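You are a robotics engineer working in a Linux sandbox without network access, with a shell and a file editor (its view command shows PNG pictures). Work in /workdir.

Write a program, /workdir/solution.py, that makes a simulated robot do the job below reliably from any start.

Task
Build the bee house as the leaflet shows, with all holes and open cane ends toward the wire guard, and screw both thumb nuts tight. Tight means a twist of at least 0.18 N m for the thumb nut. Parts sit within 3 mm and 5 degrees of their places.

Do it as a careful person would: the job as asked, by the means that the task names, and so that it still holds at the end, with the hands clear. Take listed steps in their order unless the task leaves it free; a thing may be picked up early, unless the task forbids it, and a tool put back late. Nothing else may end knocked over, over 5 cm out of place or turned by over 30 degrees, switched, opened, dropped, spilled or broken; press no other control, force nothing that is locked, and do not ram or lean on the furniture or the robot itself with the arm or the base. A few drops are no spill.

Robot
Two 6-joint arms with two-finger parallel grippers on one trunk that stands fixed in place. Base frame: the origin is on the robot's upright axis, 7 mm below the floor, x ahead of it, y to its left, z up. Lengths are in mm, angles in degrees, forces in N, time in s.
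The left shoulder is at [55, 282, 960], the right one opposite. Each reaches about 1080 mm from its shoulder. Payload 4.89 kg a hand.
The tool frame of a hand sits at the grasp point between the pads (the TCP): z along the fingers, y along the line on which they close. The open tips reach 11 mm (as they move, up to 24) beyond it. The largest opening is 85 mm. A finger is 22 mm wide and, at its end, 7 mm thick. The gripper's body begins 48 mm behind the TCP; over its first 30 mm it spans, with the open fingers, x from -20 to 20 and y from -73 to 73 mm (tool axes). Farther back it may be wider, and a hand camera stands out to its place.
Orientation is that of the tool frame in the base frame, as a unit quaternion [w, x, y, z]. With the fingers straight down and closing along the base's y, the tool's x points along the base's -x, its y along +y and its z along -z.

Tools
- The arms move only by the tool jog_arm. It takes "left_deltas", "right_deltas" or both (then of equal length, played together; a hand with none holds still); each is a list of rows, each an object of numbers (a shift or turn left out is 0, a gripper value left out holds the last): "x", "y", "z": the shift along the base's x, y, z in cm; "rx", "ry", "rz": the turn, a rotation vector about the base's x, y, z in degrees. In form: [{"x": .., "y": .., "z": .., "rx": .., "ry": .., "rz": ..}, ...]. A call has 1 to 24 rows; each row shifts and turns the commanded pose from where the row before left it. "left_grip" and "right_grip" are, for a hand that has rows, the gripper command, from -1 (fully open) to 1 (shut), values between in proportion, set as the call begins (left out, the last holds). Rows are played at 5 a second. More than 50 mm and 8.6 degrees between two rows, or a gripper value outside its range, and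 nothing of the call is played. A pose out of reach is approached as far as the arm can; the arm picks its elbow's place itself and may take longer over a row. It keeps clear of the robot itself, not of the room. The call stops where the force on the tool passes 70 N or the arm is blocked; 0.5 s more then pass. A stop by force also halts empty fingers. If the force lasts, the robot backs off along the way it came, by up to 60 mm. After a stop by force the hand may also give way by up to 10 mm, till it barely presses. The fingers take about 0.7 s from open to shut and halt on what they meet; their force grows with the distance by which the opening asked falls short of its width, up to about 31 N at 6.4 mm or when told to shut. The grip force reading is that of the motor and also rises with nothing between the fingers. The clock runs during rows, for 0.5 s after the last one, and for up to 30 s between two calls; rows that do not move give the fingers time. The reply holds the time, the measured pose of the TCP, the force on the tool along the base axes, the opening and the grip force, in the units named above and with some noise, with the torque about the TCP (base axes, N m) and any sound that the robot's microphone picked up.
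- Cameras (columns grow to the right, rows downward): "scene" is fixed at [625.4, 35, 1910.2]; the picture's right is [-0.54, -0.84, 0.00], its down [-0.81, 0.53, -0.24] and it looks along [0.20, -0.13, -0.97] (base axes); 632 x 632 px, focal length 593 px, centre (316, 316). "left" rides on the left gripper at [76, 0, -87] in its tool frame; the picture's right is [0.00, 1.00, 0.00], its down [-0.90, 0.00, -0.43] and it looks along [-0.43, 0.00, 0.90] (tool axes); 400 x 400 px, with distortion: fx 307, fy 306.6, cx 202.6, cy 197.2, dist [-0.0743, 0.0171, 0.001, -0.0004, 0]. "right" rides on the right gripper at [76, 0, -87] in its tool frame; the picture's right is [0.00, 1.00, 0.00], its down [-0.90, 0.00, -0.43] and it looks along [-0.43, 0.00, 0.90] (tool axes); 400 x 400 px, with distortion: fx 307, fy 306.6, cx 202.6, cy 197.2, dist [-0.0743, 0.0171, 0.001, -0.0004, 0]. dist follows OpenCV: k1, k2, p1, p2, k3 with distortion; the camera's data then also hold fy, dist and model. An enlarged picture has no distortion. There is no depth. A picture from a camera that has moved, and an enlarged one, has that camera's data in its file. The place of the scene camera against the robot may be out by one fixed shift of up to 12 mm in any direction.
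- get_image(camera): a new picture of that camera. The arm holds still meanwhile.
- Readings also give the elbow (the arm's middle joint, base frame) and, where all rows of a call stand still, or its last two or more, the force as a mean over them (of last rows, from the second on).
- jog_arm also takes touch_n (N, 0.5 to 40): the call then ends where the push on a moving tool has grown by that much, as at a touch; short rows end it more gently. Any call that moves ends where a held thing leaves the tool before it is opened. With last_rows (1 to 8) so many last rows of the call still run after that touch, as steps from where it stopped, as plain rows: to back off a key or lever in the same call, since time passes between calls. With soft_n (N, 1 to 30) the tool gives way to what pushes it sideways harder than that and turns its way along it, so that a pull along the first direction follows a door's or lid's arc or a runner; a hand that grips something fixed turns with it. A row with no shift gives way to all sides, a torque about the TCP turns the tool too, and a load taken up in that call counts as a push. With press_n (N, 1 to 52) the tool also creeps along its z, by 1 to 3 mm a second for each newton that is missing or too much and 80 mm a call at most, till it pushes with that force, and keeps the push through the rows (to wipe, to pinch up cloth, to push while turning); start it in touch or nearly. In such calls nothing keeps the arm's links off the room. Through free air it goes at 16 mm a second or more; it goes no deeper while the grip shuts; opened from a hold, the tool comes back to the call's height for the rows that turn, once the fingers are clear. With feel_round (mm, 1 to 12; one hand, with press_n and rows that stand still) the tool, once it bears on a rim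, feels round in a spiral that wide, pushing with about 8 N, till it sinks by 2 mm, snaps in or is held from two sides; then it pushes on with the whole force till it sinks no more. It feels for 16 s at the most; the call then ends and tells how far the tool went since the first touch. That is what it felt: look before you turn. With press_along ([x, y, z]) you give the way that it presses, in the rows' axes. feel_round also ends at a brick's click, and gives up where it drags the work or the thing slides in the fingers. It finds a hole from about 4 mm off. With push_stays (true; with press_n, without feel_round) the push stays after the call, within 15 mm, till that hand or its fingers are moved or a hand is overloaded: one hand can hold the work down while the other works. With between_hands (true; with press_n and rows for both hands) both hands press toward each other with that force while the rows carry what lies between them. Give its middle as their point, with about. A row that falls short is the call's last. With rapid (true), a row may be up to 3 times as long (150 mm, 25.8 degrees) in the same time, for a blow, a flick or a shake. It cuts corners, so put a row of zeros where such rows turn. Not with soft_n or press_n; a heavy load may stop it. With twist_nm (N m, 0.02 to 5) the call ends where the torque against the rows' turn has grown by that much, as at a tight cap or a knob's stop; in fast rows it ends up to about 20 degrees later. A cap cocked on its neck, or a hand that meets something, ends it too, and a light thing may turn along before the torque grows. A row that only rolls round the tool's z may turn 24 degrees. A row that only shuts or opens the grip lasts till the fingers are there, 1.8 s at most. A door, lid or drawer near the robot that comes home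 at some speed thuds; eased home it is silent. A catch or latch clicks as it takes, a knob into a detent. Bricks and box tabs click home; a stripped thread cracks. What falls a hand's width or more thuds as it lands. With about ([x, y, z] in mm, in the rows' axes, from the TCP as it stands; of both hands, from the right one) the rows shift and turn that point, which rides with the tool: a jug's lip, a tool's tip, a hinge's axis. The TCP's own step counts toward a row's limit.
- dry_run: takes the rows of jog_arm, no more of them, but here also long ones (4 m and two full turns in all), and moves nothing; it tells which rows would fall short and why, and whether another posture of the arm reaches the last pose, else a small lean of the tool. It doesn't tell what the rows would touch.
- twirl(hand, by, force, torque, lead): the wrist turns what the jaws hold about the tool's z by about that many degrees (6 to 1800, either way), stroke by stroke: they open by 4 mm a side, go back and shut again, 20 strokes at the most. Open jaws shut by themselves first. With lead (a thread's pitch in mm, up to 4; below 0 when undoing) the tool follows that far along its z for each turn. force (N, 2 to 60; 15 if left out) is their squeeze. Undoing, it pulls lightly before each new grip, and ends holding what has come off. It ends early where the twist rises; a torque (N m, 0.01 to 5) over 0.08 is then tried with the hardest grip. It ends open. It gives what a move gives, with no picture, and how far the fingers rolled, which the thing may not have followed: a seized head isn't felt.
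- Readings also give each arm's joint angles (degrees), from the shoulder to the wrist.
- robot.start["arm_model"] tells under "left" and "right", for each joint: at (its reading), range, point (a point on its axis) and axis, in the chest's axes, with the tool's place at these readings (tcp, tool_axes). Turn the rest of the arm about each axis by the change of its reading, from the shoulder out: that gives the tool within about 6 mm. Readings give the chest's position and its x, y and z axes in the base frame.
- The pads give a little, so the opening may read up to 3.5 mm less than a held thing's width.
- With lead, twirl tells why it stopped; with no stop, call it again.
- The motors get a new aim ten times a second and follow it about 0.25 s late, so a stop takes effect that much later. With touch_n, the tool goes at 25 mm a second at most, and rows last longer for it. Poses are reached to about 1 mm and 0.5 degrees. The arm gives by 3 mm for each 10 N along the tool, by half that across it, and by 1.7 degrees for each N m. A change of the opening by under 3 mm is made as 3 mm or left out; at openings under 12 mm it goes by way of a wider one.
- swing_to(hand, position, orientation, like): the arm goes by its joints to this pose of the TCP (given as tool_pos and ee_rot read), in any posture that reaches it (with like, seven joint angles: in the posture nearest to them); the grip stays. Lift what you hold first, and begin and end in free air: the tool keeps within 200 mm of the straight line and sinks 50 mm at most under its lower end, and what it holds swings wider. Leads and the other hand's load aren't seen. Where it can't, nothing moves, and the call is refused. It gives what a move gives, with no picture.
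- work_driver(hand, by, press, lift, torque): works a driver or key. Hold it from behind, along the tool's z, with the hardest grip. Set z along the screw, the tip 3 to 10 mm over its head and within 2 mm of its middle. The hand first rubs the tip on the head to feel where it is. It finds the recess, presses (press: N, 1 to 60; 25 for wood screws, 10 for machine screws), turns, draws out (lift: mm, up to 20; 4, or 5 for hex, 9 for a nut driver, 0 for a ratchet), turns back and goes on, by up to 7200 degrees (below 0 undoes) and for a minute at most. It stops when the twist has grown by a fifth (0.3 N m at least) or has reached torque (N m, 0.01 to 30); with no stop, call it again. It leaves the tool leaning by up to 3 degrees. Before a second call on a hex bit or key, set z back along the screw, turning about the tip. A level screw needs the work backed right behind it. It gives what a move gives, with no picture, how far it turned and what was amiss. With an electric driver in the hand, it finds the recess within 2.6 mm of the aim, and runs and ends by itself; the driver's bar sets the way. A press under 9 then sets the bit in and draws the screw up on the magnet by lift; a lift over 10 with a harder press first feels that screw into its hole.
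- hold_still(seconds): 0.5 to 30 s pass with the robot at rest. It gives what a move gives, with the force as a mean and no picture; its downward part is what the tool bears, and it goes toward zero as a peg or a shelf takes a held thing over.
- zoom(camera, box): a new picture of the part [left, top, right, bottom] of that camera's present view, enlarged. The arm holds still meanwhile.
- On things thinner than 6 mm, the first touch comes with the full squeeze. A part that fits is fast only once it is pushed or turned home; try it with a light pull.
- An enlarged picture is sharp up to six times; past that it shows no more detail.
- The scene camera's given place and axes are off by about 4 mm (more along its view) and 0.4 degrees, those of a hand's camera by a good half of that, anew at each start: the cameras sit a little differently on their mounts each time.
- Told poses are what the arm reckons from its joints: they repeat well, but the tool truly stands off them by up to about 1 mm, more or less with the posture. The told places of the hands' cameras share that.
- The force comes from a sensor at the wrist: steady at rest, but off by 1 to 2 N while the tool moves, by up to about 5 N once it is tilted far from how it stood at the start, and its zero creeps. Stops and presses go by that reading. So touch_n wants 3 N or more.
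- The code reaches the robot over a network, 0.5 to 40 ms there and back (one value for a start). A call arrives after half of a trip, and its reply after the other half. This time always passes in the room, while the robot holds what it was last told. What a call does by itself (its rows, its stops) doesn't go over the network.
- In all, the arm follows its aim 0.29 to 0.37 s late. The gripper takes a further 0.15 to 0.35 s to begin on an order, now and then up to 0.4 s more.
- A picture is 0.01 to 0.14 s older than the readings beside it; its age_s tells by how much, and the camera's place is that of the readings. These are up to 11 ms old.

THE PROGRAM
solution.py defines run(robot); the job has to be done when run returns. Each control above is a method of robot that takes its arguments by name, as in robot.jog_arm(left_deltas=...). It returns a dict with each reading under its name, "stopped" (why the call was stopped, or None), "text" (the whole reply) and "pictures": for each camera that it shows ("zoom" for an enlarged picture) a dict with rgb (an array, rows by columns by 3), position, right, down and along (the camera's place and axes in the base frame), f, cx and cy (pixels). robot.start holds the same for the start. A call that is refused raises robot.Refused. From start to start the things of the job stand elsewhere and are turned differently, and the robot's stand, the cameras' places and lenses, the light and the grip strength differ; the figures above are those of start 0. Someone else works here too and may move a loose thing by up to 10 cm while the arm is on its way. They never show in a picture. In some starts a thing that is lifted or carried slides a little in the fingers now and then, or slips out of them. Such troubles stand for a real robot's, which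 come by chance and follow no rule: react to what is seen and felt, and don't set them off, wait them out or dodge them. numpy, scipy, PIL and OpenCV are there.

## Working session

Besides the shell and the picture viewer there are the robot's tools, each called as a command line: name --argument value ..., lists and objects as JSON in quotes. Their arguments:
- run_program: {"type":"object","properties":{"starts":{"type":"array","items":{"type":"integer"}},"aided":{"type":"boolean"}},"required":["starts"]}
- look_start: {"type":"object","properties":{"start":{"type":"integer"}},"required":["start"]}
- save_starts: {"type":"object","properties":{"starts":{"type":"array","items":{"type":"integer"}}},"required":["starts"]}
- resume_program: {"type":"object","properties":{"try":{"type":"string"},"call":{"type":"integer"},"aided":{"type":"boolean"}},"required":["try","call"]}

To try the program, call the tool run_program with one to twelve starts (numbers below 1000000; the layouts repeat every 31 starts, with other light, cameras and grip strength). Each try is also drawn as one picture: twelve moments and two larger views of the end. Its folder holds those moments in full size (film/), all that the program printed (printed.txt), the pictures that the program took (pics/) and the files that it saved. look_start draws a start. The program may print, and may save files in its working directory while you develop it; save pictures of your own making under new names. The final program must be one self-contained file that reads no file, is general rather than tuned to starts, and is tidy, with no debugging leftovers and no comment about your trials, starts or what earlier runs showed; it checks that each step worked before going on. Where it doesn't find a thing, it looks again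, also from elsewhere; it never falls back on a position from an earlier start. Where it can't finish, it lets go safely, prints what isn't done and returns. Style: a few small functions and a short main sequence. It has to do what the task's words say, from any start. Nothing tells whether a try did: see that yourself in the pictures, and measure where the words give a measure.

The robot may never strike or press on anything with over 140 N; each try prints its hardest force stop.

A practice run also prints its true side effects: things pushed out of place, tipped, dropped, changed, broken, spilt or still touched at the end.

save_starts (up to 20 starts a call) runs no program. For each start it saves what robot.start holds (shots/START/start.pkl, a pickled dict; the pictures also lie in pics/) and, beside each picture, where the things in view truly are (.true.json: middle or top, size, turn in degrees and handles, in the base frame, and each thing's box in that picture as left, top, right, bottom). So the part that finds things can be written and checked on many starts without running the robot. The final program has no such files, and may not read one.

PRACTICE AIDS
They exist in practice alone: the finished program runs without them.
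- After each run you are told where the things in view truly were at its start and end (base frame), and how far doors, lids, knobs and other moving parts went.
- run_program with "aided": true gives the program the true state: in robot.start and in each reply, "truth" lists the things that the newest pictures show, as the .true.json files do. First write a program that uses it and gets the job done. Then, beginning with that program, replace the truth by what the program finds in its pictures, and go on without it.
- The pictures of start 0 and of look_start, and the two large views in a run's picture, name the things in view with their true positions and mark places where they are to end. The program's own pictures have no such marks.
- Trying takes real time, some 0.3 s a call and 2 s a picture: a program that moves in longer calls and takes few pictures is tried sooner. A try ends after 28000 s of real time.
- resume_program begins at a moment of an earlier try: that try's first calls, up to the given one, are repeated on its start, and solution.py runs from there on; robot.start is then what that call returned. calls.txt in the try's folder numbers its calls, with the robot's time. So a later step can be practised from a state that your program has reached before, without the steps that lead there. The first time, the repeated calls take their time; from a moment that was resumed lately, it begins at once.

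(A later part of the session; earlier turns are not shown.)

run_program --starts '[259,260,261,262,263,265,266,267,268,269,270,272]'

```text
start 259: the program ran to its end; ended at 2237 s after 769 calls; force stops 0; side effects: none; picture: runs/034_start259/film.png
truly, at the start (base frame, mm): bee house floor middle [865.0, -114.0, 825.0], turned -84.0 degrees; nest tray middle [795.0, 132.0, 758.0], turned -83.0 degrees; drilled block middle [750.0, -415.0, 753.0], turned -164.0 degrees; drilled block middle [779.0, -655.0, 753.0], turned -164.0 degrees; nest tray middle [932.0, 133.0, 751.0], turned 87.0 degrees; thick bamboo cane middle [708.0, -62.0, 751.0], turned -95.0 degrees; thick bamboo cane middle [702.0, -128.0, 751.0], turned -95.0 degrees; thick bamboo cane middle [696.0, -194.0, 751.0], turned 85.0 degrees; thick bamboo cane middle [689.0, -263.0, 751.0], turned -95.0 degrees; nest tray middle [668.0, 175.0, 749.0], turned 92.0 degrees; thin bamboo cane middle [711.0, -32.0, 749.0], turned -95.0 degrees; thin bamboo cane middle [705.0, -98.0, 749.0], turned 85.0 degrees; thin bamboo cane middle [698.0, -164.0, 749.0], turned -95.0 degrees; thin bamboo cane middle [692.0, -229.0, 749.0], turned -95.0 degrees; thin bamboo cane middle [686.0, -295.0, 749.0], turned -95.0 degrees; back panel middle [864.0, 370.0, 797.0], turned 15.0 degrees
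truly, at the end (base frame, mm): bee house floor middle [865.0, -114.0, 825.0], turned -84.0 degrees; nest tray middle [865.0, -113.0, 782.0], turned -84.0 degrees; nest tray middle [865.0, -113.0, 819.0], turned -84.0 degrees; thick bamboo cane middle [868.0, -131.0, 821.0], turned -85.0 degrees; thick bamboo cane middle [864.0, -96.0, 821.0], turned -84.0 degrees; nest tray middle [866.0, -115.0, 847.0], turned -84.0 degrees; thin bamboo cane middle [869.0, -144.0, 849.0], turned -84.0 degrees; thin bamboo cane middle [872.0, -172.0, 849.0], turned 96.0 degrees; thin bamboo cane middle [865.0, -116.0, 849.0], turned -84.0 degrees; back panel middle [929.0, -108.0, 803.0], turned -84.0 degrees; wire guard middle [808.0, -119.0, 803.0], turned -84.0 degrees; bee house roof middle [864.0, -114.0, 880.0], turned 96.0 degrees; thumb nut middle [933.0, -599.0, 744.0], turned 171.0 degrees; thumb nut middle [957.0, -544.0, 744.0], turned -91.0 degrees; lavender marker middle [663.0, 772.0, 763.0], turned -87.0 degrees
At the roof: something slipped out of the right hand.
At the roof: the floor can't be found.
At the roof: the floor can't be found.
At the roof: the floor can't be found.
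At the roof: the floor can't be found.
At the roof: the floor can't be found.
Stopping, as every attempt at the roof failed. Not done: install roof, install thumb nut, install thumb nut, tighten thumb nut, tighten thumb nut, tighten thumb nut, tighten thumb nut

start 260: the program ran to its end; ended at 2180 s after 918 calls; force stops 0; side effects: none; picture: runs/034_start260/film.png
truly, at the start (base frame, mm): bee house floor middle [878.0, 19.0, 820.0], turned -172.0 degrees; nest tray middle [795.0, 237.0, 754.0], turned -84.0 degrees; drilled block middle [713.0, -378.0, 749.0], turned -115.0 degrees; drilled block middle [816.0, -486.0, 749.0], turned 138.0 degrees; nest tray middle [937.0, 294.0, 747.0], turned -84.0 degrees; thick bamboo cane middle [674.0, 18.0, 747.0], turned -85.0 degrees; thick bamboo cane middle [679.0, -48.0, 747.0], turned -85.0 degrees; thick bamboo cane middle [685.0, -113.0, 747.0], turned 95.0 degrees; thick bamboo cane middle [691.0, -183.0, 747.0], turned -85.0 degrees; nest tray middle [665.0, 225.0, 744.0], turned -78.0 degrees; thin bamboo cane middle [671.0, 48.0, 744.0], turned -85.0 degrees; thin bamboo cane middle [677.0, -17.0, 744.0], turned 95.0 degrees; thin bamboo cane middle [682.0, -83.0, 744.0], turned -85.0 degrees; thin bamboo cane middle [688.0, -149.0, 744.0], turned -85.0 degrees; thin bamboo cane middle [694.0, -215.0, 744.0], turned -85.0 degrees; back panel middle [716.0, 440.0, 793.0], turned 4.0 degrees
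truly, at the end (base frame, mm): bee house floor middle [860.0, 20.0, 820.0], turned 177.0 degrees; nest tray middle [860.0, 21.0, 778.0], turned 177.0 degrees; nest tray middle [860.0, 20.0, 815.0], turned 177.0 degrees; thick bamboo cane middle [877.0, 19.0, 817.0], turned 177.0 degrees; nest tray middle [860.0, 20.0, 842.0], turned 177.0 degrees; thin bamboo cane middle [889.0, 19.0, 844.0], turned 177.0 degrees; back panel middle [856.0, -38.0, 799.0], turned -3.0 degrees; wire guard middle [863.0, 78.0, 799.0], turned -3.0 degrees; bee house roof middle [860.0, 20.0, 876.0], turned -3.0 degrees; thumb nut middle [769.0, 25.0, 904.0], turned 148.0 degrees; thumb nut middle [950.0, 15.0, 904.0], turned -171.0 degrees; panel stand middle [717.0, 418.0, 742.0], turned -86.0 degrees
At the green tray: something slipped out of the left hand.
At the thin cane: the thin cane is not where it was.
The bee house is built and both thumb nuts are tight.

start 261: the program ran to its end; ended at 2001 s after 890 calls; force stops 0; side effects: none; picture: runs/034_start261/film.png
truly, at the start (base frame, mm): bee house floor middle [925.0, -222.0, 834.0], turned 86.0 degrees; nest tray middle [859.0, 115.0, 767.0], turned -95.0 degrees; drilled block middle [663.0, -374.0, 762.0], turned -84.0 degrees; drilled block middle [675.0, -464.0, 762.0], turned -98.0 degrees; nest tray middle [981.0, 72.0, 760.0], turned -100.0 degrees; thick bamboo cane middle [753.0, -64.0, 760.0], turned -96.0 degrees; thick bamboo cane middle [746.0, -129.0, 760.0], turned -96.0 degrees; thick bamboo cane middle [739.0, -195.0, 760.0], turned 84.0 degrees; thick bamboo cane middle [731.0, -264.0, 760.0], turned -96.0 degrees; nest tray middle [730.0, 124.0, 758.0], turned -100.0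 degrees; thin bamboo cane middle [756.0, -34.0, 758.0], turned -96.0 degrees; thin bamboo cane middle [749.0, -99.0, 758.0], turned 84.0 degrees; thin bamboo cane middle [742.0, -165.0, 758.0], turned -96.0 degrees; thin bamboo cane middle [735.0, -230.0, 758.0], turned -96.0 degrees; thin bamboo cane middle [728.0, -296.0, 758.0], turned -96.0 degrees; back panel middle [843.0, 341.0, 807.0], turned 5.0 degrees
truly, at the end (base frame, mm): bee house floor middle [894.0, -237.0, 834.0], turned 71.0 degrees; nest tray middle [893.0, -237.0, 791.0], turned -108.0 degrees; nest tray middle [894.0, -237.0, 828.0], turned -109.0 degrees; thick bamboo cane middle [888.0, -254.0, 830.0], turned -108.0 degrees; nest tray middle [893.0, -238.0, 856.0], turned -108.0 degrees; thin bamboo cane middle [885.0, -265.0, 858.0], turned -108.0 degrees; back panel middle [949.0, -256.0, 813.0], turned 71.0 degrees; wire guard middle [839.0, -218.0, 813.0], turned 71.0 degrees; bee house roof middle [894.0, -237.0, 889.0], turned -108.0 degrees; thumb nut middle [923.0, -150.0, 918.0], turned -102.0 degrees; thumb nut middle [865.0, -323.0, 918.0], turned 124.0 degrees
At the green tray: the green tray does not sit right in the fingers.
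The bee house is built and both thumb nuts are tight.

start 262: the program ran to its end; ended at 1961 s after 875 calls; force stops 0; side effects: none; picture: runs/034_start262/film.png
truly, at the start (base frame, mm): bee house floor middle [883.0, -139.0, 835.0], turned 158.0 degrees; nest tray middle [812.0, 110.0, 768.0], turned -96.0 degrees; drilled block middle [726.0, -415.0, 763.0], turned -156.0 degrees; drilled block middle [952.0, -362.0, 763.0], turned 19.0 degrees; nest tray middle [960.0, 107.0, 761.0], turned -93.0 degrees; thick bamboo cane middle [684.0, -85.0, 761.0], turned -95.0 degrees; thick bamboo cane middle [678.0, -151.0, 761.0], turned -95.0 degrees; thick bamboo cane middle [672.0, -216.0, 761.0], turned 85.0 degrees; thick bamboo cane middle [666.0, -286.0, 761.0], turned -95.0 degrees; nest tray middle [666.0, 121.0, 759.0], turned -88.0 degrees; thin bamboo cane middle [687.0, -55.0, 759.0], turned -95.0 degrees; thin bamboo cane middle [681.0, -121.0, 759.0], turned 85.0 degrees; thin bamboo cane middle [675.0, -186.0, 759.0], turned -95.0 degrees; thin bamboo cane middle [669.0, -252.0, 759.0], turned -95.0 degrees; thin bamboo cane middle [663.0, -318.0, 759.0], turned -95.0 degrees; back panel middle [910.0, 301.0, 808.0], turned -7.0 degrees
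truly, at the end (base frame, mm): bee house floor middle [882.0, -140.0, 835.0], turned 158.0 degrees; nest tray middle [883.0, -140.0, 792.0], turned -22.0 degrees; nest tray middle [883.0, -140.0, 829.0], turned -22.0 degrees; nest tray middle [882.0, -141.0, 857.0], turned -22.0 degrees; thin bamboo cane middle [910.0, -152.0, 859.0], turned -22.0 degrees; back panel middle [904.0, -86.0, 814.0], turned -22.0 degrees; wire guard middle [860.0, -193.0, 814.0], turned -22.0 degrees; bee house roof middle [882.0, -141.0, 890.0], turned 158.0 degrees; thumb nut middle [798.0, -106.0, 919.0], turned 9.0 degrees; thumb nut middle [967.0, -174.0, 919.0], turned -110.0 degrees; cane board middle [675.0, -188.0, 752.0], turned -95.0 degrees
At the drilled block: the drilled block does not sit right.
At the drilled block: something slipped out of the right hand.
The bee house is built and both thumb nuts are tight.

start 263: the program ran to its end; ended at 2121 s after 929 calls; force stops 0; side effects: none; picture: runs/034_start263/film.png
truly, at the start (base frame, mm): bee house floor middle [919.0, 35.0, 825.0], turned -162.0 degrees; nest tray middle [806.0, 292.0, 758.0], turned -85.0 degrees; drilled block middle [805.0, -195.0, 753.0], turned 100.0 degrees; drilled block middle [763.0, -346.0, 753.0], turned 148.0 degrees; nest tray middle [951.0, 272.0, 751.0], turned -76.0 degrees; thick bamboo cane middle [704.0, 104.0, 751.0], turned -81.0 degrees; thick bamboo cane middle [714.0, 39.0, 751.0], turned -81.0 degrees; thick bamboo cane middle [724.0, -26.0, 751.0], turned 99.0 degrees; thick bamboo cane middle [735.0, -95.0, 751.0], turned -81.0 degrees; nest tray middle [671.0, 299.0, 749.0], turned -81.0 degrees; thin bamboo cane middle [699.0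, 134.0, 749.0], turned -81.0 degrees; thin bamboo cane middle [709.0, 69.0, 749.0], turned 99.0 degrees; thin bamboo cane middle [719.0, 4.0, 749.0], turned -81.0 degrees; thin bamboo cane middle [730.0, -62.0, 749.0], turned -81.0 degrees; thin bamboo cane middle [740.0, -127.0, 749.0], turned -81.0 degrees; back panel middle [830.0, 533.0, 798.0], turned -14.0 degrees
truly, at the end (base frame, mm): bee house floor middle [896.0, 33.0, 825.0], turned -162.0 degrees; nest tray middle [896.0, 32.0, 782.0], turned 18.0 degrees; nest tray middle [895.0, 32.0, 819.0], turned 18.0 degrees; thick bamboo cane middle [879.0, 27.0, 821.0], turned 17.0 degrees; thick bamboo cane middle [912.0, 38.0, 821.0], turned 18.0 degrees; nest tray middle [895.0, 32.0, 847.0], turned 18.0 degrees; thin bamboo cane middle [868.0, 24.0, 849.0], turned 18.0 degrees; thin bamboo cane middle [840.0, 15.0, 849.0], turned 18.0 degrees; back panel middle [879.0, 88.0, 804.0], turned 18.0 degrees; wire guard middle [913.0, -23.0, 804.0], turned 18.0 degrees; bee house roof middle [896.0, 33.0, 880.0], turned 18.0 degrees; thumb nut middle [809.0, 5.0, 909.0], turned 155.0 degrees; thumb nut middle [983.0, 60.0, 909.0], turned -132.0 degrees
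The bee house is built and both thumb nuts are tight.

start 265: the program ran to its end; ended at 1991 s after 888 calls; force stops 0; side effects: none; picture: runs/034_start265/film.png
truly, at the start (base frame, mm): bee house floor middle [930.0, 141.0, 836.0], turned -7.0 degrees; nest tray middle [828.0, 350.0, 770.0], turned -81.0 degrees; drilled block middle [790.0, -173.0, 765.0], turned 105.0 degrees; drilled block middle [787.0, -258.0, 765.0], turned 103.0 degrees; nest tray middle [959.0, 372.0, 763.0], turned -89.0 degrees; thick bamboo cane middle [716.0, 148.0, 763.0], turned -84.0 degrees; thick bamboo cane middle [723.0, 82.0, 763.0], turned -84.0 degrees; thick bamboo cane middle [730.0, 16.0, 763.0], turned 96.0 degrees; thick bamboo cane middle [737.0, -53.0, 763.0], turned -84.0 degrees; nest tray middle [668.0, 339.0, 760.0], turned 98.0 degrees; thin bamboo cane middle [713.0, 178.0, 760.0], turned -84.0 degrees; thin bamboo cane middle [719.0, 112.0, 760.0], turned 96.0 degrees; thin bamboo cane middle [726.0, 46.0, 760.0], turned -84.0 degrees; thin bamboo cane middle [733.0, -19.0, 760.0], turned -84.0 degrees; thin bamboo cane middle [740.0, -85.0, 760.0], turned -84.0 degrees; back panel middle [771.0, 580.0, 809.0], turned -21.0 degrees
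truly, at the end (base frame, mm): bee house floor middle [898.0, 143.0, 836.0], turned 5.0 degrees; nest tray middle [899.0, 144.0, 794.0], turned -176.0 degrees; nest tray middle [898.0, 144.0, 831.0], turned -176.0 degrees; thick bamboo cane middle [951.0, 148.0, 833.0], turned -176.0 degrees; thick bamboo cane middle [915.0, 145.0, 833.0], turned -176.0 degrees; thick bamboo cane middle [846.0, 139.0, 833.0], turned -176.0 degrees; nest tray middle [899.0, 143.0, 858.0], turned -176.0 degrees; thin bamboo cane middle [956.0, 148.0, 860.0], turned -176.0 degrees; thin bamboo cane middle [842.0, 138.0, 860.0], turned -176.0 degrees; thin bamboo cane middle [928.0, 147.0, 860.0], turned -176.0 degrees; back panel middle [904.0, 85.0, 815.0], turned 5.0 degrees; wire guard middle [894.0, 200.0, 815.0], turned 5.0 degrees; bee house roof middle [897.0, 143.0, 892.0], turned -175.0 degrees; thumb nut middle [808.0, 136.0, 920.0], turned 176.0 degrees; thumb nut middle [989.0, 150.0, 920.0], turned -73.0 degrees; panel stand middle [763.0, 559.0, 758.0], turned -111.0 degrees
The bee house is built and both thumb nuts are tight.

start 266: the program ran to its end; ended at 1833 s after 813 calls; force stops 0; side effects: none; picture: runs/034_start266/film.png
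truly, at the start (base frame, mm): bee house floor middle [838.0, -304.0, 823.0], turned -177.0 degrees; nest tray middle [808.0, 18.0, 756.0], turned -96.0 degrees; drilled block middle [559.0, -428.0, 751.0], turned 67.0 degrees; drilled block middle [596.0, -562.0, 751.0], turned -10.0 degrees; nest tray middle [946.0, -38.0, 749.0], turned -103.0 degrees; thick bamboo cane middle [661.0, -137.0, 749.0], turned -101.0 degrees; thick bamboo cane middle [648.0, -202.0, 749.0], turned -101.0 degrees; thick bamboo cane middle [635.0, -267.0, 749.0], turned 79.0 degrees; thick bamboo cane middle [621.0, -335.0, 749.0], turned -101.0 degrees; nest tray middle [680.0, 92.0, 747.0], turned -102.0 degrees; thin bamboo cane middle [667.0, -108.0, 747.0], turned -101.0 degrees; thin bamboo cane middle [654.0, -172.0, 747.0], turned 79.0 degrees; thin bamboo cane middle [641.0, -237.0, 747.0], turned -101.0 degrees; thin bamboo cane middle [628.0, -302.0, 747.0], turned -101.0 degrees; thin bamboo cane middle [615.0, -366.0, 747.0], turned -101.0 degrees; back panel middle [986.0, 194.0, 796.0], turned -16.0 degrees
truly, at the end (base frame, mm): bee house floor middle [835.0, -301.0, 823.0], turned -177.0 degrees; nest tray middle [835.0, -300.0, 780.0], turned -177.0 degrees; nest tray middle [834.0, -301.0, 817.0], turned -177.0 degrees; thick bamboo cane middle [817.0, -302.0, 819.0], turned -177.0 degrees; thick bamboo cane middle [852.0, -301.0, 819.0], turned -177.0 degrees; nest tray middle [834.0, -302.0, 845.0], turned -177.0 degrees; thin bamboo cane middle [806.0, -303.0, 847.0], turned -177.0 degrees; thin bamboo cane middle [776.0, -306.0, 847.0], turned -176.0 degrees; back panel middle [837.0, -360.0, 802.0], turned 3.0 degrees; wire guard middle [831.0, -244.0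, 802.0], turned 3.0 degrees; bee house roof middle [834.0, -301.0, 878.0], turned 3.0 degrees; thumb nut middle [744.0, -306.0, 907.0], turned 53.0 degrees; thumb nut middle [925.0, -297.0, 907.0], turned -101.0 degrees; cane board middle [641.0, -237.0, 740.0], turned -102.0 degrees
The bee house is built and both thumb nuts are tight.

start 267: the program ran to its end; ended at 2038 s after 866 calls; force stops 0; side effects: none; picture: runs/034_start267/film.png
truly, at the start (base frame, mm): bee house floor middle [840.0, -240.0, 826.0], turned -109.0 degrees; nest tray middle [832.0, 26.0, 759.0], turned -98.0 degrees; drilled block middle [672.0, -434.0, 754.0], turned -81.0 degrees; drilled block middle [689.0, -585.0, 754.0], turned 11.0 degrees; nest tray middle [964.0, 13.0, 752.0], turned -93.0 degrees; thick bamboo cane middle [684.0, -111.0, 752.0], turned -96.0 degrees; thick bamboo cane middle [677.0, -177.0, 752.0], turned -96.0 degrees; thick bamboo cane middle [670.0, -242.0, 752.0], turned 84.0 degrees; thick bamboo cane middle [662.0, -311.0, 752.0], turned -96.0 degrees; nest tray middle [708.0, 106.0, 750.0], turned -100.0 degrees; thin bamboo cane middle [687.0, -81.0, 750.0], turned -96.0 degrees; thin bamboo cane middle [680.0, -147.0, 750.0], turned 84.0 degrees; thin bamboo cane middle [673.0, -212.0, 750.0], turned -96.0 degrees; thin bamboo cane middle [666.0, -278.0, 750.0], turned -96.0 degrees; thin bamboo cane middle [659.0, -344.0, 750.0], turned -96.0 degrees; back panel middle [923.0, 271.0, 799.0], turned 11.0 degrees
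truly, at the end (base frame, mm): bee house floor middle [839.0, -239.0, 826.0], turned -109.0 degrees; nest tray middle [838.0, -239.0, 783.0], turned -109.0 degrees; nest tray middle [839.0, -239.0, 820.0], turned -109.0 degrees; nest tray middle [839.0, -239.0, 848.0], turned -109.0 degrees; thin bamboo cane middle [830.0, -267.0, 850.0], turned -109.0 degrees; back panel middle [894.0, -257.0, 805.0], turned 72.0 degrees; wire guard middle [785.0, -220.0, 805.0], turned 72.0 degrees; bee house roof middle [839.0, -239.0, 881.0], turned -109.0 degrees; thumb nut middle [869.0, -153.0, 910.0], turned -122.0 degrees; thumb nut middle [810.0, -325.0, 910.0], turned -53.0 degrees; cane board middle [673.0, -212.0, 743.0], turned -96.0 degrees
At the green tray: something slipped out of the right hand.
At the blue tray: something slipped out of the right hand.
At the thumb nut: the fingers missed the thumb nut.
The bee house is built and both thumb nuts are tight.

start 268: the program ran to its end; ended at 1926 s after 846 calls; force stops 0; side effects: none; picture: runs/034_start268/film.png
truly, at the start (base frame, mm): bee house floor middle [904.0, -141.0, 834.0], turned 50.0 degrees; nest tray middle [821.0, 163.0, 767.0], turned -91.0 degrees; drilled block middle [715.0, -399.0, 762.0], turned -114.0 degrees; drilled block middle [791.0, -631.0, 762.0], turned 100.0 degrees; nest tray middle [1004.0, 158.0, 760.0], turned -99.0 degrees; thick bamboo cane middle [699.0, -12.0, 760.0], turned -92.0 degrees; thick bamboo cane middle [697.0, -78.0, 760.0], turned -92.0 degrees; thick bamboo cane middle [695.0, -144.0, 760.0], turned 88.0 degrees; thick bamboo cane middle [693.0, -214.0, 760.0], turned -92.0 degrees; nest tray middle [697.0, 188.0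, 758.0], turned -87.0 degrees; thin bamboo cane middle [700.0, 18.0, 758.0], turned -92.0 degrees; thin bamboo cane middle [698.0, -48.0, 758.0], turned 88.0 degrees; thin bamboo cane middle [696.0, -114.0, 758.0], turned -92.0 degrees; thin bamboo cane middle [694.0, -180.0, 758.0], turned -92.0 degrees; thin bamboo cane middle [692.0, -246.0, 758.0], turned -92.0 degrees; back panel middle [898.0, 391.0, 806.0], turned 28.0 degrees
truly, at the end (base frame, mm): bee house floor middle [903.0, -139.0, 834.0], turned 50.0 degrees; nest tray middle [902.0, -138.0, 791.0], turned -130.0 degrees; nest tray middle [902.0, -139.0, 828.0], turned -130.0 degrees; thick bamboo cane middle [891.0, -152.0, 830.0], turned -130.0 degrees; thick bamboo cane middle [913.0, -126.0, 830.0], turned -130.0 degrees; nest tray middle [902.0, -139.0, 856.0], turned -130.0 degrees; thin bamboo cane middle [883.0, -161.0, 858.0], turned -130.0 degrees; thin bamboo cane middle [866.0, -184.0, 858.0], turned -130.0 degrees; back panel middle [947.0, -176.0, 812.0], turned 50.0 degrees; wire guard middle [858.0, -101.0, 812.0], turned 50.0 degrees; bee house roof middle [902.0, -138.0, 889.0], turned 50.0 degrees; thumb nut middle [844.0, -208.0, 918.0], turned -64.0 degrees; thumb nut middle [962.0, -70.0, 918.0], turned 103.0 degrees
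The bee house is built and both thumb nuts are tight.

start 269: the program ran to its end; ended at 2016 s after 888 calls; force stops 0; side effects: none; picture: runs/034_start269/film.png
truly, at the start (base frame, mm): bee house floor middle [878.0, 65.0, 835.0], turned -17.0 degrees; nest tray middle [759.0, 285.0, 768.0], turned -82.0 degrees; drilled block middle [710.0, -249.0, 763.0], turned -21.0 degrees; drilled block middle [810.0, -414.0, 763.0], turned 101.0 degrees; nest tray middle [914.0, 323.0, 761.0], turned -88.0 degrees; thick bamboo cane middle [641.0, 105.0, 761.0], turned -85.0 degrees; thick bamboo cane middle [648.0, 39.0, 761.0], turned -85.0 degrees; thick bamboo cane middle [654.0, -27.0, 761.0], turned 95.0 degrees; thick bamboo cane middle [660.0, -96.0, 761.0], turned -85.0 degrees; nest tray middle [621.0, 279.0, 758.0], turned -78.0 degrees; thin bamboo cane middle [639.0, 135.0, 758.0], turned -85.0 degrees; thin bamboo cane middle [645.0, 69.0, 758.0], turned 95.0 degrees; thin bamboo cane middle [651.0, 3.0, 758.0], turned -85.0 degrees; thin bamboo cane middle [657.0, -62.0, 758.0], turned -85.0 degrees; thin bamboo cane middle [663.0, -128.0, 758.0], turned -85.0 degrees; back panel middle [695.0, 524.0, 807.0], turned -21.0 degrees
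truly, at the end (base frame, mm): bee house floor middle [877.0, 64.0, 835.0], turned -17.0 degrees; nest tray middle [877.0, 64.0, 792.0], turned -17.0 degrees; nest tray middle [877.0, 64.0, 829.0], turned -17.0 degrees; nest tray middle [877.0, 64.0, 856.0], turned -17.0 degrees; back panel middle [894.0, 120.0, 813.0], turned -17.0 degrees; wire guard middle [860.0, 9.0, 813.0], turned -17.0 degrees; bee house roof middle [877.0, 63.0, 890.0], turned 163.0 degrees; thumb nut middle [964.0, 38.0, 918.0], turned -85.0 degrees; thumb nut middle [790.0, 90.0, 918.0], turned -73.0 degrees; panel stand middle [688.0, 504.0, 756.0], turned -111.0 degrees
At the thick cane: the thick cane has shifted too far in the fingers.
The bee house is built and both thumb nuts are tight.

start 270: the program ran to its end; ended at 1839 s after 816 calls; force stops 0; side effects: none; picture: runs/034_start270/film.png
truly, at the start (base frame, mm): bee house floor middle [896.0, -125.0, 835.0], turned -94.0 degrees; nest tray middle [816.0, 141.0, 768.0], turned -88.0 degrees; drilled block middle [722.0, -345.0, 763.0], turned 117.0 degrees; drilled block middle [722.0, -503.0, 763.0], turned -69.0 degrees; nest tray middle [945.0, 147.0, 761.0], turned -93.0 degrees; thick bamboo cane middle [710.0, -32.0, 761.0], turned -88.0 degrees; thick bamboo cane middle [712.0, -98.0, 761.0], turned -88.0 degrees; thick bamboo cane middle [714.0, -164.0, 761.0], turned 92.0 degrees; thick bamboo cane middle [716.0, -233.0, 761.0], turned -88.0 degrees; nest tray middle [690.0, 149.0, 759.0], turned -88.0 degrees; thin bamboo cane middle [709.0, -2.0, 759.0], turned -88.0 degrees; thin bamboo cane middle [711.0, -68.0, 759.0], turned 92.0 degrees; thin bamboo cane middle [713.0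, -134.0, 759.0], turned -88.0 degrees; thin bamboo cane middle [715.0, -200.0, 759.0], turned -88.0 degrees; thin bamboo cane middle [717.0, -266.0, 759.0], turned -88.0 degrees; back panel middle [813.0, 343.0, 808.0], turned 5.0 degrees
truly, at the end (base frame, mm): bee house floor middle [863.0, -126.0, 835.0], turned -94.0 degrees; nest tray middle [863.0, -125.0, 792.0], turned -94.0 degrees; nest tray middle [864.0, -125.0, 829.0], turned -95.0 degrees; thick bamboo cane middle [862.0, -143.0, 831.0], turned -95.0 degrees; nest tray middle [864.0, -126.0, 857.0], turned -95.0 degrees; thin bamboo cane middle [861.0, -156.0, 859.0], turned -95.0 degrees; thin bamboo cane middle [860.0, -185.0, 859.0], turned -95.0 degrees; back panel middle [921.0, -130.0, 814.0], turned 86.0 degrees; wire guard middle [806.0, -120.0, 814.0], turned -94.0 degrees; bee house roof middle [864.0, -127.0, 890.0], turned 85.0 degrees; thumb nut middle [856.0, -216.0, 919.0], turned 7.0 degrees; thumb nut middle [870.0, -35.0, 919.0], turned -58.0 degrees
The bee house is built and both thumb nuts are tight.

start 272: the program ran to its end; ended at 2139 s after 949 calls; force stops 0; side effects: none; picture: runs/034_start272/film.png
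truly, at the start (base frame, mm): bee house floor middle [894.0, -334.0, 823.0], turned 174.0 degrees; nest tray middle [823.0, -106.0, 756.0], turned -92.0 degrees; drilled block middle [743.0, -542.0, 751.0], turned -95.0 degrees; drilled block middle [666.0, -651.0, 751.0], turned 98.0 degrees; nest tray middle [963.0, -117.0, 749.0], turned -91.0 degrees; thick bamboo cane middle [666.0, -217.0, 749.0], turned -94.0 degrees; thick bamboo cane middle [661.0, -283.0, 749.0], turned -94.0 degrees; thick bamboo cane middle [656.0, -349.0, 749.0], turned 86.0 degrees; thick bamboo cane middle [651.0, -418.0, 749.0], turned -94.0 degrees; nest tray middle [699.0, -23.0, 747.0], turned -94.0 degrees; thin bamboo cane middle [668.0, -187.0, 747.0], turned -94.0 degrees; thin bamboo cane middle [663.0, -253.0, 747.0], turned 86.0 degrees; thin bamboo cane middle [658.0, -319.0, 747.0], turned -94.0 degrees; thin bamboo cane middle [653.0, -385.0, 747.0], turned -94.0 degrees; thin bamboo cane middle [648.0, -450.0, 747.0], turned -94.0 degrees; back panel middle [815.0, 198.0, 795.0], turned -33.0 degrees
truly, at the end (base frame, mm): bee house floor middle [892.0, -333.0, 823.0], turned 174.0 degrees; nest tray middle [892.0, -333.0, 780.0], turned -6.0 degrees; nest tray middle [893.0, -333.0, 817.0], turned -6.0 degrees; nest tray middle [893.0, -333.0, 844.0], turned -5.0 degrees; thin bamboo cane middle [951.0, -339.0, 846.0], turned -6.0 degrees; back panel middle [898.0, -275.0, 801.0], turned -6.0 degrees; wire guard middle [886.0, -390.0, 801.0], turned -6.0 degrees; bee house roof middle [893.0, -333.0, 878.0], turned 174.0 degrees; thumb nut middle [983.0, -342.0, 906.0], turned 113.0 degrees; thumb nut middle [802.0, -323.0, 906.0], turned 17.0 degrees;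 cane board middle [658.0, -318.0, 740.0], turned -94.0 degrees
At the thumb nut: something slipped out of the right hand.
At the thumb nut: something slipped out of the right hand.
The bee house is built and both thumb nuts are tight.
```

```bash
cd /workdir; ls runs | tail -15; cat runs/034_start259/printed.txt; cat dev/flayers.py; cat dev/fp.py
```

```text
033_start256
033_start257
033_start258
034_start259
034_start260
034_start261
034_start262
034_start263
034_start265
034_start266
034_start267
034_start268
034_start269
034_start270
034_start272
At the roof: something slipped out of the right hand.
At the roof: the floor can't be found.
At the roof: the floor can't be found.
At the roof: the floor can't be found.
At the roof: the floor can't be found.
At the roof: the floor can't be found.
Stopping, as every attempt at the roof failed. Not done: install roof, install thumb nut, install thumb nut, tighten thumb nut, tighten thumb nut, tighten thumb nut, tighten thumb nut
# flayers.py RUN [starts] : each finished layer and the side view, from pics/ alone
import sys,glob,cv2,numpy as np,os,json
rows=[]; size=245
for d in sorted(glob.glob(f'/workdir/runs/{sys.argv[1]}_*')):
    if len(sys.argv)>2 and d.split('start')[-1] not in sys.argv[2:]: continue
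    F={int(os.path.basename(f).split('_')[0]):f for f in glob.glob(d+'/pics/*zoom.png')}; I=sorted(F)
    Z=[int(l.split()[0]) for l in open(d+'/calls.txt') if 'zoom' in l]; assert len(Z)==len(I)
    P=[np.array(json.load(open(F[i][:-3]+'json'))['position']) for i in I]
    S=[k for k in range(2,len(Z)) if Z[k]-Z[k-1]==1 and Z[k-1]-Z[k-2]==3 and abs(P[k]-P[k-2]-[0,0,45]).max()<4]
    if len(S)!=11: print(d,len(S),[I[k] for k in S])
    def wide(k): return k+2<len(Z) and Z[k+2]-Z[k+1]<=4   # a look at the house, then straight on to a part
    ends=[k for k in S if wide(k)]; g=S[1] if len(S)==11 or not ends else ends[0]; y=S[-6]
    b=S[-1]; side=next((k for k in range(b+3,len(Z)-1) if abs(P[k-1]-P[k+1]).max()<1),b)
    ims=[]
    for k in (g+1,y+1,b,side):
        im=cv2.resize(cv2.imread(F[I[k]]),(size,size),interpolation=cv2.INTER_AREA); cv2.putText(im,f'{d[-3:]}@{I[k]}',(3,16),0,.55,(0,0,255),2); ims.append(im)
    rows.append(np.hstack(ims))
if len(rows)%2: rows.append(0*rows[0])
cv2.imwrite('/workdir/tmp/a.png',np.vstack([np.hstack(rows[k:k+2]) for k in range(0,len(rows),2)]))
# fp.py cols size TAG=a:b ... montage from pics/ of a final-build run
import sys,glob,cv2,numpy as np,os
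cols,size=int(sys.argv[1]),int(sys.argv[2]); ims=[]
for a in sys.argv[3:]:
    tag,r=a.split('='); d='/workdir/runs/'+tag.replace(':','_start')
    F={int(os.path.basename(f).split('_')[0]):f for f in glob.glob(d+'/pics/*zoom.png')}
    I=[i for i in sorted(F) if int(r.split(':')[0])<=i<=int(r.split(':')[1])] if ':' in r else [int(x) for x in r.split(',')]
    for i in I:
        im=cv2.resize(cv2.imread(F[i]),(size,size),interpolation=cv2.INTER_AREA); cv2.putText(im,f'{tag[4:]}@{i}',(3,16),0,.55,(0,0,255),2); ims.append(im)
while len(ims)%cols: ims.append(0*ims[0])
cv2.imwrite('/workdir/tmp/a.png',np.vstack([np.hstack(ims[k:k+cols]) for k in range(0,len(ims),cols)]))
```

```bash
cd /workdir; cat src/70_skills.py src/80_main.py
```

```text
# -------------------------------------------------------------------------------------- skills

AT_REST = np.array([3, 3, 0.5, 0.1, 0.1, 2])
WIDE = ("tray", "roof")  # once in the hand, these hide the house
FILLERS = ("block", "cane")
THREAD = 6.6  # how far over its seat a nut meets the thread
TIGHT = 0.21  # N m, with room to spare over the 0.18 asked for
NUDGES = [(0, 0, 0), (0, 0, 0), (0, 1.1, 0), (0, -1.1, 0), (0, 0, 0.7), (0, 0, -0.7), (1.2, 0, 0), (-1.2, 0, 0),
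          (0, 2.1, 0), (0, -2.1, 0)]  # x, y and turn by which a seat is felt for, one after the other


def recheck(views, part, firm, loose, poses, shifts):
    """Fit a part firmly where it should be, or loosely elsewhere if that is clearly better.  Returns the merit."""
    merit, T = refined(views, [part], part.T, firm, CLOSE)
    other = best_guess(views, [part], guesses(views, [part], poses, shifts, 2.5), loose, FINE) if merit < 0.85 else 0
    note('recheck', part.name, round(merit, 2), round(other, 2), step_between(np.eye(4), inv(T) @ part.T))
    if other < merit + 0.12:
        part.T = T
    return max(merit, other)


def confirm(views, things, least=FOUND):
    """Correct the pose of things at rest by the views.  A tray or cane must not fit better the other way round."""
    first, before = things[0], things[0].T
    if first.kind in ("tray", "cane"):
        least = max(least, refined(views, things, before @ first.doubles[1], AT_REST)[0])
    merit, _ = refined(views, things, before, AT_REST)
    note('confirm', first.name, round(merit, 2), step_between(before, first.T), round(least, 2))
    if merit < least:
        put(things, before)
        raise Trouble(f"the {first.name} is not where it was")


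def reach_for(bench, thing, arm, grasp, T):
    """Look at the thing once more from just above the tool pose, then bring the fingers down beside it."""
    G, obstacles = inv(thing.T) @ T, bench.obstacles(thing)
    grasp.cost += 1  # another attempt will sooner try another hold
    opening = next((w for w in grasp.opening + np.array([10, 6, 3]) if thing.kind not in ("floor", "tray")
                    and bench.room(arm, T, w, obstacles, far=1) >= 1), grasp.opening)
    bench.park(arm)
    bench.travel(arm, short_of(T, PICK_RISE), opening)
    confirm([bench.look(arm.camera, corners_of([thing]))], bench.lot(thing))
    arm.settle(short_of(thing.T @ G, 24))
    if arm.lower(24, way=(T - short_of(T, 1))[:3, 3]) > 2:
        raise Trouble(f"the fingers met something at the {thing.name}")


def pinch(arm, thing, grasp):
    arm.grip(0)
    note('gripped', arm.width, arm.force, arm.torque)
    if not -4 < arm.width - grasp.width < 2:
        raise Trouble(f"the fingers missed the {thing.name}")


def pick(bench, part, arm, grasp, T):
    part.T = T @ inv(grasp.G)
    reach_for(bench, part, arm, grasp, T)
    pinch(arm, part, grasp)
    error = step_between(np.eye(4), inv(part.T @ grasp.G) @ arm.T) * [1, 0, 1, 0, 1, 0]  # the jaws centre the part
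    arm.held, arm.grasp, part.holder, part.source = part, grasp.G @ moved(np.eye(4), error), None, part.T
    arm.rise(PICK_RISE)


def set_down(bench, arm, spot):
    bench.travel(arm, arm.drawn_in(shift(z=PICK_RISE) @ spot @ arm.grasp))
    arm.settle(shift(z=30) @ spot @ arm.grasp)
    arm.lower(33, 4)
    arm.let_go(arm.width + 14, PICK_RISE)


def slide(bench, thing, arm, step):
    """Slide a thing over the table with the fingers that are at it, and see where it ends."""
    path = line(thing.T, moved(thing.T, step), 6)
    arm.move([T @ inv(thing.T) @ arm.T for T in path])
    put(bench.lot(thing), path[-1])
    arm.let_go(0, PICK_RISE)
    locate(bench, thing)


def drag(bench, part):
    """Drag a part under the finger tips.  They go in small circles meanwhile, so that it turns with them."""
    if part.holder or part.kind == "panel" and abs(part.T[2, 1]) < 0.2:  # its holder would come along, or it would fall
        raise Trouble(f"the {part.name} is out of reach")
    if part.kind == "panel":
        bench.edge = find_table_edge(bench)
    step, arm, grasp, T = dragging_way(bench, part)
    reach_for(bench, part, arm, grasp, T)
    count = 8 * int(1 + max(norm(step[:2]) / 60, abs(step[5]) / 12))
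    radius = 8 * (step[5] != 0)
    path = [shift(*(radius * (UPRIGHT - turn(z=45 * k))[:2, 0])) @ moved(part.T, step * k / count)
            for k in range(1, count + 1)]
    G = inv(part.T) @ arm.aim
    arm.rub([T @ G for T in path])
    part.T = moved(part.T, step_between(part.T, arm.T @ inv(G)) * [1, 1, 0, 0, 0, 1])
    locate(bench, part)


def place_floor(bench, floor):
    """Choose the house's front, and slide the floor if some seat is out of reach otherwise."""
    step, pose, arm, grasp, T = floor_way(bench)
    floor.T = moved(pose, -step)
    if arm:
        reach_for(bench, floor, arm, grasp, T)
        pinch(arm, floor, grasp)
        slide(bench, floor, arm, step)


def bring_near(bench, part):
    """Move a part that no hand can take straight to its seat."""
    if all(seat_strain(arm, part, g, bench.floor.T) == np.inf for arm in bench.arms for g in seat_grasps(bench, part)):
        raise Trouble(f"the place of the {part.name} is out of reach")
    for rest, *legs in relays(bench, part):
        if legs[0] and (relay := relay_way(bench, part, rest, legs)):
            arm, grasp, spot = relay
            pick(bench, part, arm, grasp, legs[0][arm, grasp][1])
            return set_down(bench, arm, spot)
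    if part.kind == "roof":
        step, arm, hook, T = hook_way(bench, part)
        reach_for(bench, part, arm, hook, T)
        slide(bench, part, arm, step)
    else:
        drag(bench, part)


def fetch(bench, part):
    """Pick up the part in a hold with which it can be seated.  Returns the arm."""
    for _ in range(5):
        if way := direct_way(bench, part):
            like, arm, grasp, T = way
            like.T, part.T = part.T, like.T
            if part.kind in WIDE:
                bench.park(arm)
                bench.travel(arm, shift(z=entry_height(part) + HOVER) @ seat_of(bench, part) @ grasp.G, 85)
                confirm([bench.look(arm.camera, corners_of(bench.house))], bench.house)
            pick(bench, part, arm, grasp, T)
            return arm
        bring_near(bench, part)
    raise Trouble(f"the {part.name} stays out of reach")


def side_view(bench, part):
    """A free hand's view of the house and of a panel or cane, whose tilt the hand that brings it can hardly see."""
    def broadside(sight):
        x, y, _ = abs(sight @ part.T[:3, :3])
        return 9 * min(0.75, y) if part.kind == "panel" else 9 * min(0.75, x) - 4 * y

    view = bench.view_from_hand([part, *bench.house], [arm for arm in bench.arms if not arm.held], broadside, 15)
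    bench.park()
    view.camera = copy(view.camera)
    fit(product([view], bench.house), [([view.camera], None, np.repeat([2, 0.1], 3))], COARSE)
    return view


def slips(arm):
    """The ways in which a part may have slipped between the pads: (firm spread, loose spread, poses, shifts)."""
    across, pad_plane = abs(arm.grasp[:3, 1]), np.array([unit(np.cross(arm.T[:3, 1], UP)), 0 * UP, UP])
    return (np.r_[0.15 + 0.4 * (1 - across), 0.3, 0.3, 0.3], np.r_[0.15 + 3 * (1 - across), 0.3 + 4 * across],
            [arm.T @ shift(z=15) @ turn(y=swing) @ shift(z=-15) @ inv(arm.grasp) for swing in range(-40, 41, 2)],
            grid(np.linspace(-7.5, 7.5, 15), [0], range(-26, 9)) @ pad_plane)


def measure_in_hand(bench, arm):
    """See how the part sits in the fingers.  Returns the hand's view."""
    part, expected, merit = arm.held, arm.held.T, 0
    view = bench.look(arm.camera, corners_of([part]))
    if views := [] if part.kind == "panel" else [view]:
        merit = recheck(views, part, *slips(arm))
    if not views or part.kind == "cane" and norm(step_between(expected, part.T)) > 2:
        part.T = expected
        merit = recheck([*views, side_view(bench, part)], part, *slips(arm))
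    arm.grasp = inv(part.T) @ arm.T
    if merit < FOUND:
        raise Trouble(f"the {part.name} does not sit right in the fingers")
    return view


def seat_of(bench, part):
    """Where the part belongs; a filler goes by its tray, and a nut by the roof."""
    if part.kind not in (*FILLERS, "nut"):
        return bench.floor.T @ part.seat
    base = [other for other in bench.parts[:bench.parts.index(part)] if other.kind in WIDE][-1]
    return base.T @ inv(base.seat) @ part.seat


def lower_in(bench, arm, seat):
    """Lower the held part straight onto its seat.  Returns whether it got there."""
    part = arm.held
    entry, rest = entry_height(part) + 4, THREAD * (part.kind == "nut")
    arm.settle(shift(z=entry) @ seat @ arm.grasp)
    if arm.lower(entry - rest + 2, 7) > 4:
        return False
    if part.kind in FILLERS:  # an end that catches on something swings up in the fingers
        measure_in_hand(bench, arm)
        note('level?', round(np.degrees(part.T[2, 1]), 1))
        return abs(part.T[2, 1]) < 0.05
    return True


def tip_in(bench, arm, seat):
    """Dip one corner of the held panel into its slot and slide it to the end; let go, the rest follows."""
    def pose(side, height):
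        return seat @ shift(side * (PANEL_END - 7), 0, height) @ turn(y=5 * side) @ shift(-side * PANEL_END) @ arm.grasp

    def ease(side):
        room = bench.room(arm, pose(side, 7), arm.width, bench.obstacles(*bench.house))
        inside = bench.room(arm, pose(side, 7), 13, bench.house, far=2)
        return min(room, 10 * inside, arm.spare_reach(pose(side, entry))) - side * arm.grasp[0, 3] / 50

    entry = entry_height(arm.held) + 6
    side = max(SIDES, key=ease)
    arm.move(line(arm.aim, pose(side, entry), 20))
    if arm.lower(entry - 18, 7) > 2:
        return False
    arm.settle(pose(side, 18))
    unloaded = arm.torque
    arm.lower(11, 7)
    note('dipped', side, arm.torque - unloaded)
    if norm(arm.torque - unloaded) > 0.13:
        return False
    arm.jog(line(arm.aim, shift(*10.5 * side * seat[:3, 0]) @ arm.aim, 2))
    note('slid', arm.torque - unloaded, arm.force)
    return True


def insert(bench, arm):
    """Bring the held part over its seat and put it in by feel."""
    part = arm.held
    over = shift(z=entry_height(part) + HOVER + 15)
    bench.travel(arm, arm.drawn_in(over @ seat_of(bench, part) @ arm.grasp))
    for x, y, yaw in NUDGES:
        view = measure_in_hand(bench, arm)
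        if part.kind not in WIDE:
            least = FOUND / 2 if part.kind == "panel" else FOUND  # a panel leaves little of the house to be seen
            confirm([view, bench.look(arm.camera, corners_of(bench.house))], bench.house, least)
        seat = seat_of(bench, part) @ shift(x, y) @ turn(z=yaw)
        T = shift(z=PANEL_DROP * (part.kind == "panel")) @ seat @ arm.grasp
        if (arm.spare_reach(shift(z=entry_height(part)) @ T) < -5
                or bench.room(arm, T, arm.width, bench.obstacles(), far=0.1) < -1.5):
            raise Trouble(f"the {part.name} has shifted too far in the fingers")
        if (tip_in if part.kind == "panel" else lower_in)(bench, arm, seat):
            return
        note('BLOCKED', part.name, x, y, yaw, step_between(seat_of(bench, part), part.T))
        arm.rise((over @ seat @ arm.grasp)[2, 3] - arm.T[2, 3])
    raise Trouble(f"the {part.name} does not go into its place")


def feel_top(arm, panel):
    """Take the height of the panel under the hand by touching it with shut fingers."""
    def tips():
        return corners_of(arm.bodies()[:1])[:, 2].min()

    arm.grip(0)
    arm.lower(tips() - panel.T[2, 3] - PANEL_TOP + 5)
    panel.T = shift(z=tips() - PANEL_TOP - panel.T[2, 3]) @ panel.T
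    arm.rise(PICK_RISE)


def look_at_seat(bench, arm, part):
    """See how the part under the hand has come to rest; a filler might be shifted, tilted or the wrong way round."""
    views = [bench.look(arm.camera, corners_of(things)) for things in ([part], bench.house)]
    if part.kind != "roof":
        refined(views, bench.house + [part], bench.floor.T, AT_REST)
    if part.kind not in FILLERS:
        refined(views, [part], part.T, AT_REST / 6, CLOSE)
        return
    views = [views[0], side_view(bench, part)] if part.kind == "cane" else views[:1]
    poses = [part.T @ shift(z=0.8 * abs(tilt)) @ turn(x=tilt) @ way for tilt in (-5.4, 0, 5.4) for way in part.doubles]
    if recheck(views, part, AT_REST / 6, AT_REST, poses, np.outer(np.arange(-9, 10), part.T[:3, 1])) < FOUND:
        raise Trouble(f"the {part.name} is not seen in its place")


def is_seated(bench, part):
    error = min((step_between(part.seat, inv(bench.floor.T) @ T) for T in part.T @ part.twins), key=norm)
    if part.kind == "nut":
        error = np.r_[error[:2] / 2, error[2] - np.clip(error[2], 0, THREAD), error[3:5] / 2, 0]
    note('seated?', part.name, error)
    return norm(error[:3]) < (3.8 if part.kind == "panel" else 2.5) and norm(error[3:]) < 3.5


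def install(bench, part):
    """Put a part in its place, unless it is there already."""
    if not is_seated(bench, part):
        arm = fetch(bench, part)
        insert(bench, arm)
        arm.let_go(max(13, arm.width + 5), max(PICK_RISE, entry_height(part) * (part.kind == "tray")))
        part.T = shift(z=THREAD * (part.kind == "nut")) @ seat_of(bench, part)
        if part.kind == "panel":
            feel_top(arm, part)
        else:
            look_at_seat(bench, arm, part)
        if not is_seated(bench, part):
            raise Trouble(f"the {part.name} does not sit right")
    part.holder = bench.floor


def stroke(arm, nut, grasp):
    """Turn the nut by one swing of the hand, and follow it down.  Returns whether it stood against the full twist."""
    def twist():
        return (arm.torque + np.cross(arm.T[:3, 3] - nut.T[:3, 3], arm.force) / 1000)[2]

    def swing():
        return bearing((inv(nut.T) @ arm.aim @ inv(grasp.G))[:3, 0])

    def arc(end):
        return [nut.T @ turn(z=yaw) @ grasp.G for yaw in np.linspace(swing(), end, 2 + int(abs(end - swing()) / 6))[1:]]

    arm.move(arc(NUT_STROKE / 2))
    pinch(arm, nut, grasp)
    if stopped := arm.jog(arc(-NUT_STROKE / 2), twist_nm=TIGHT + 0.05):
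        note('stopped', round(swing()), round(twist(), 2))
        arm.jog(arc(max(swing() - 16, -NUT_STROKE / 2)))  # a stop lets the hand spring back
    loaded, load = twist(), arm.force
    arm.grip(grasp.width + 10)
    note('stroke', round(swing()), round(loaded - twist(), 2), load - arm.force, nut.T[:3, 3])
    nut.T = shift(*0.05 * (load - arm.force)[:2], (swing() - NUT_STROKE / 2) / 360) @ nut.T
    return loaded - twist() > (0.4 * TIGHT if stopped else TIGHT)


def tighten(bench, nut):
    """Screw a nut down its rod till it has stood against the full twist three times."""
    if norm(step_between(seat_of(bench, nut), nut.T)[:3]) > 15:  # it has come off
        install(bench, nut)
    arm, grasp = turning_way(bench, nut)
    nut.T, nut.holder = shift(*nut.T[:3, 3]) @ turn(z=bearing(bench.floor.T[:3, 0])), bench.floor
    reach_for(bench, nut, arm, grasp, nut.T @ grasp.G)
    tight = 0
    for _ in range(50):
        stood = stroke(arm, nut, grasp)
        gap = nut.T[2, 3] - seat_of(bench, nut)[2, 3]
        nut.T = shift(z=max(0, -gap)) @ nut.T
        tight += stood and gap < 1.5
        if tight == 3:
            return arm.rise(PICK_RISE)
    raise Trouble("the thumb nut does not get tight")


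# ------------------------------------------------------------------------------------- the job

def empty_hands(bench):
    """Put down what a hand holds, and lift the hands off whatever they are at."""
    for arm in bench.arms:
        if arm.held:
            relay = relay_way(bench, arm.held, rest_of(arm.held), [{(arm, Grasp(arm.grasp, arm.width)): (0, arm.T)}])
            set_down(bench, arm, relay[2] if relay else arm.held.source)
        elif not arm.at_home:
            arm.let_go(0, PICK_RISE)


def recover(bench, thing):
    """Free the hands and find out anew where the house, the thing and its holder are."""
    empty_hands(bench)
    site, holder, thing.holder = bench.floor.middle, thing.holder, None
    for other in {bench.floor, holder or bench.floor}:
        locate(bench, other)
    if thing in bench.parts:
        locate(bench, thing)
    if thing is bench.parts[0] and norm(bench.floor.middle - site) > 10 and not is_seated(bench, thing):
        place_floor(bench, bench.floor)


def persist(bench, step, thing):
    """Do a step, and start it over where it goes wrong."""
    for attempt in range(6):
        try:
            if attempt:
                recover(bench, thing)
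            return step(bench, thing)
        except Trouble as trouble:
            print(f"At the {thing.name}: {trouble}.")
            note('TROUBLE', thing.name, trouble, thing.middle)
    raise Trouble(f"every attempt at the {thing.name} failed")


def give_up(bench, reason, steps):
    """Tell what is left undone, and let go safely."""
    print(f"Stopping, as {reason}. Not done:", ", ".join(f"{step.__name__} {thing.name}" for step, thing in steps))
    with suppress(Exception):
        empty_hands(bench)
        bench.park()


def run(robot):
    bench = Bench(robot)
    nuts = 2 * bench.of_kind("nut")  # twice round, as tightening one may ease the other
    steps = [(place_floor, bench.floor), *product([install], bench.parts), *product([tighten], nuts)]
    try:
        survey(bench)
        while steps:
            persist(bench, *steps[0])
            steps.pop(0)
        bench.park()
        print("The bee house is built and both thumb nuts are tight.")
    except Exception as trouble:
        give_up(bench, trouble, steps)
```

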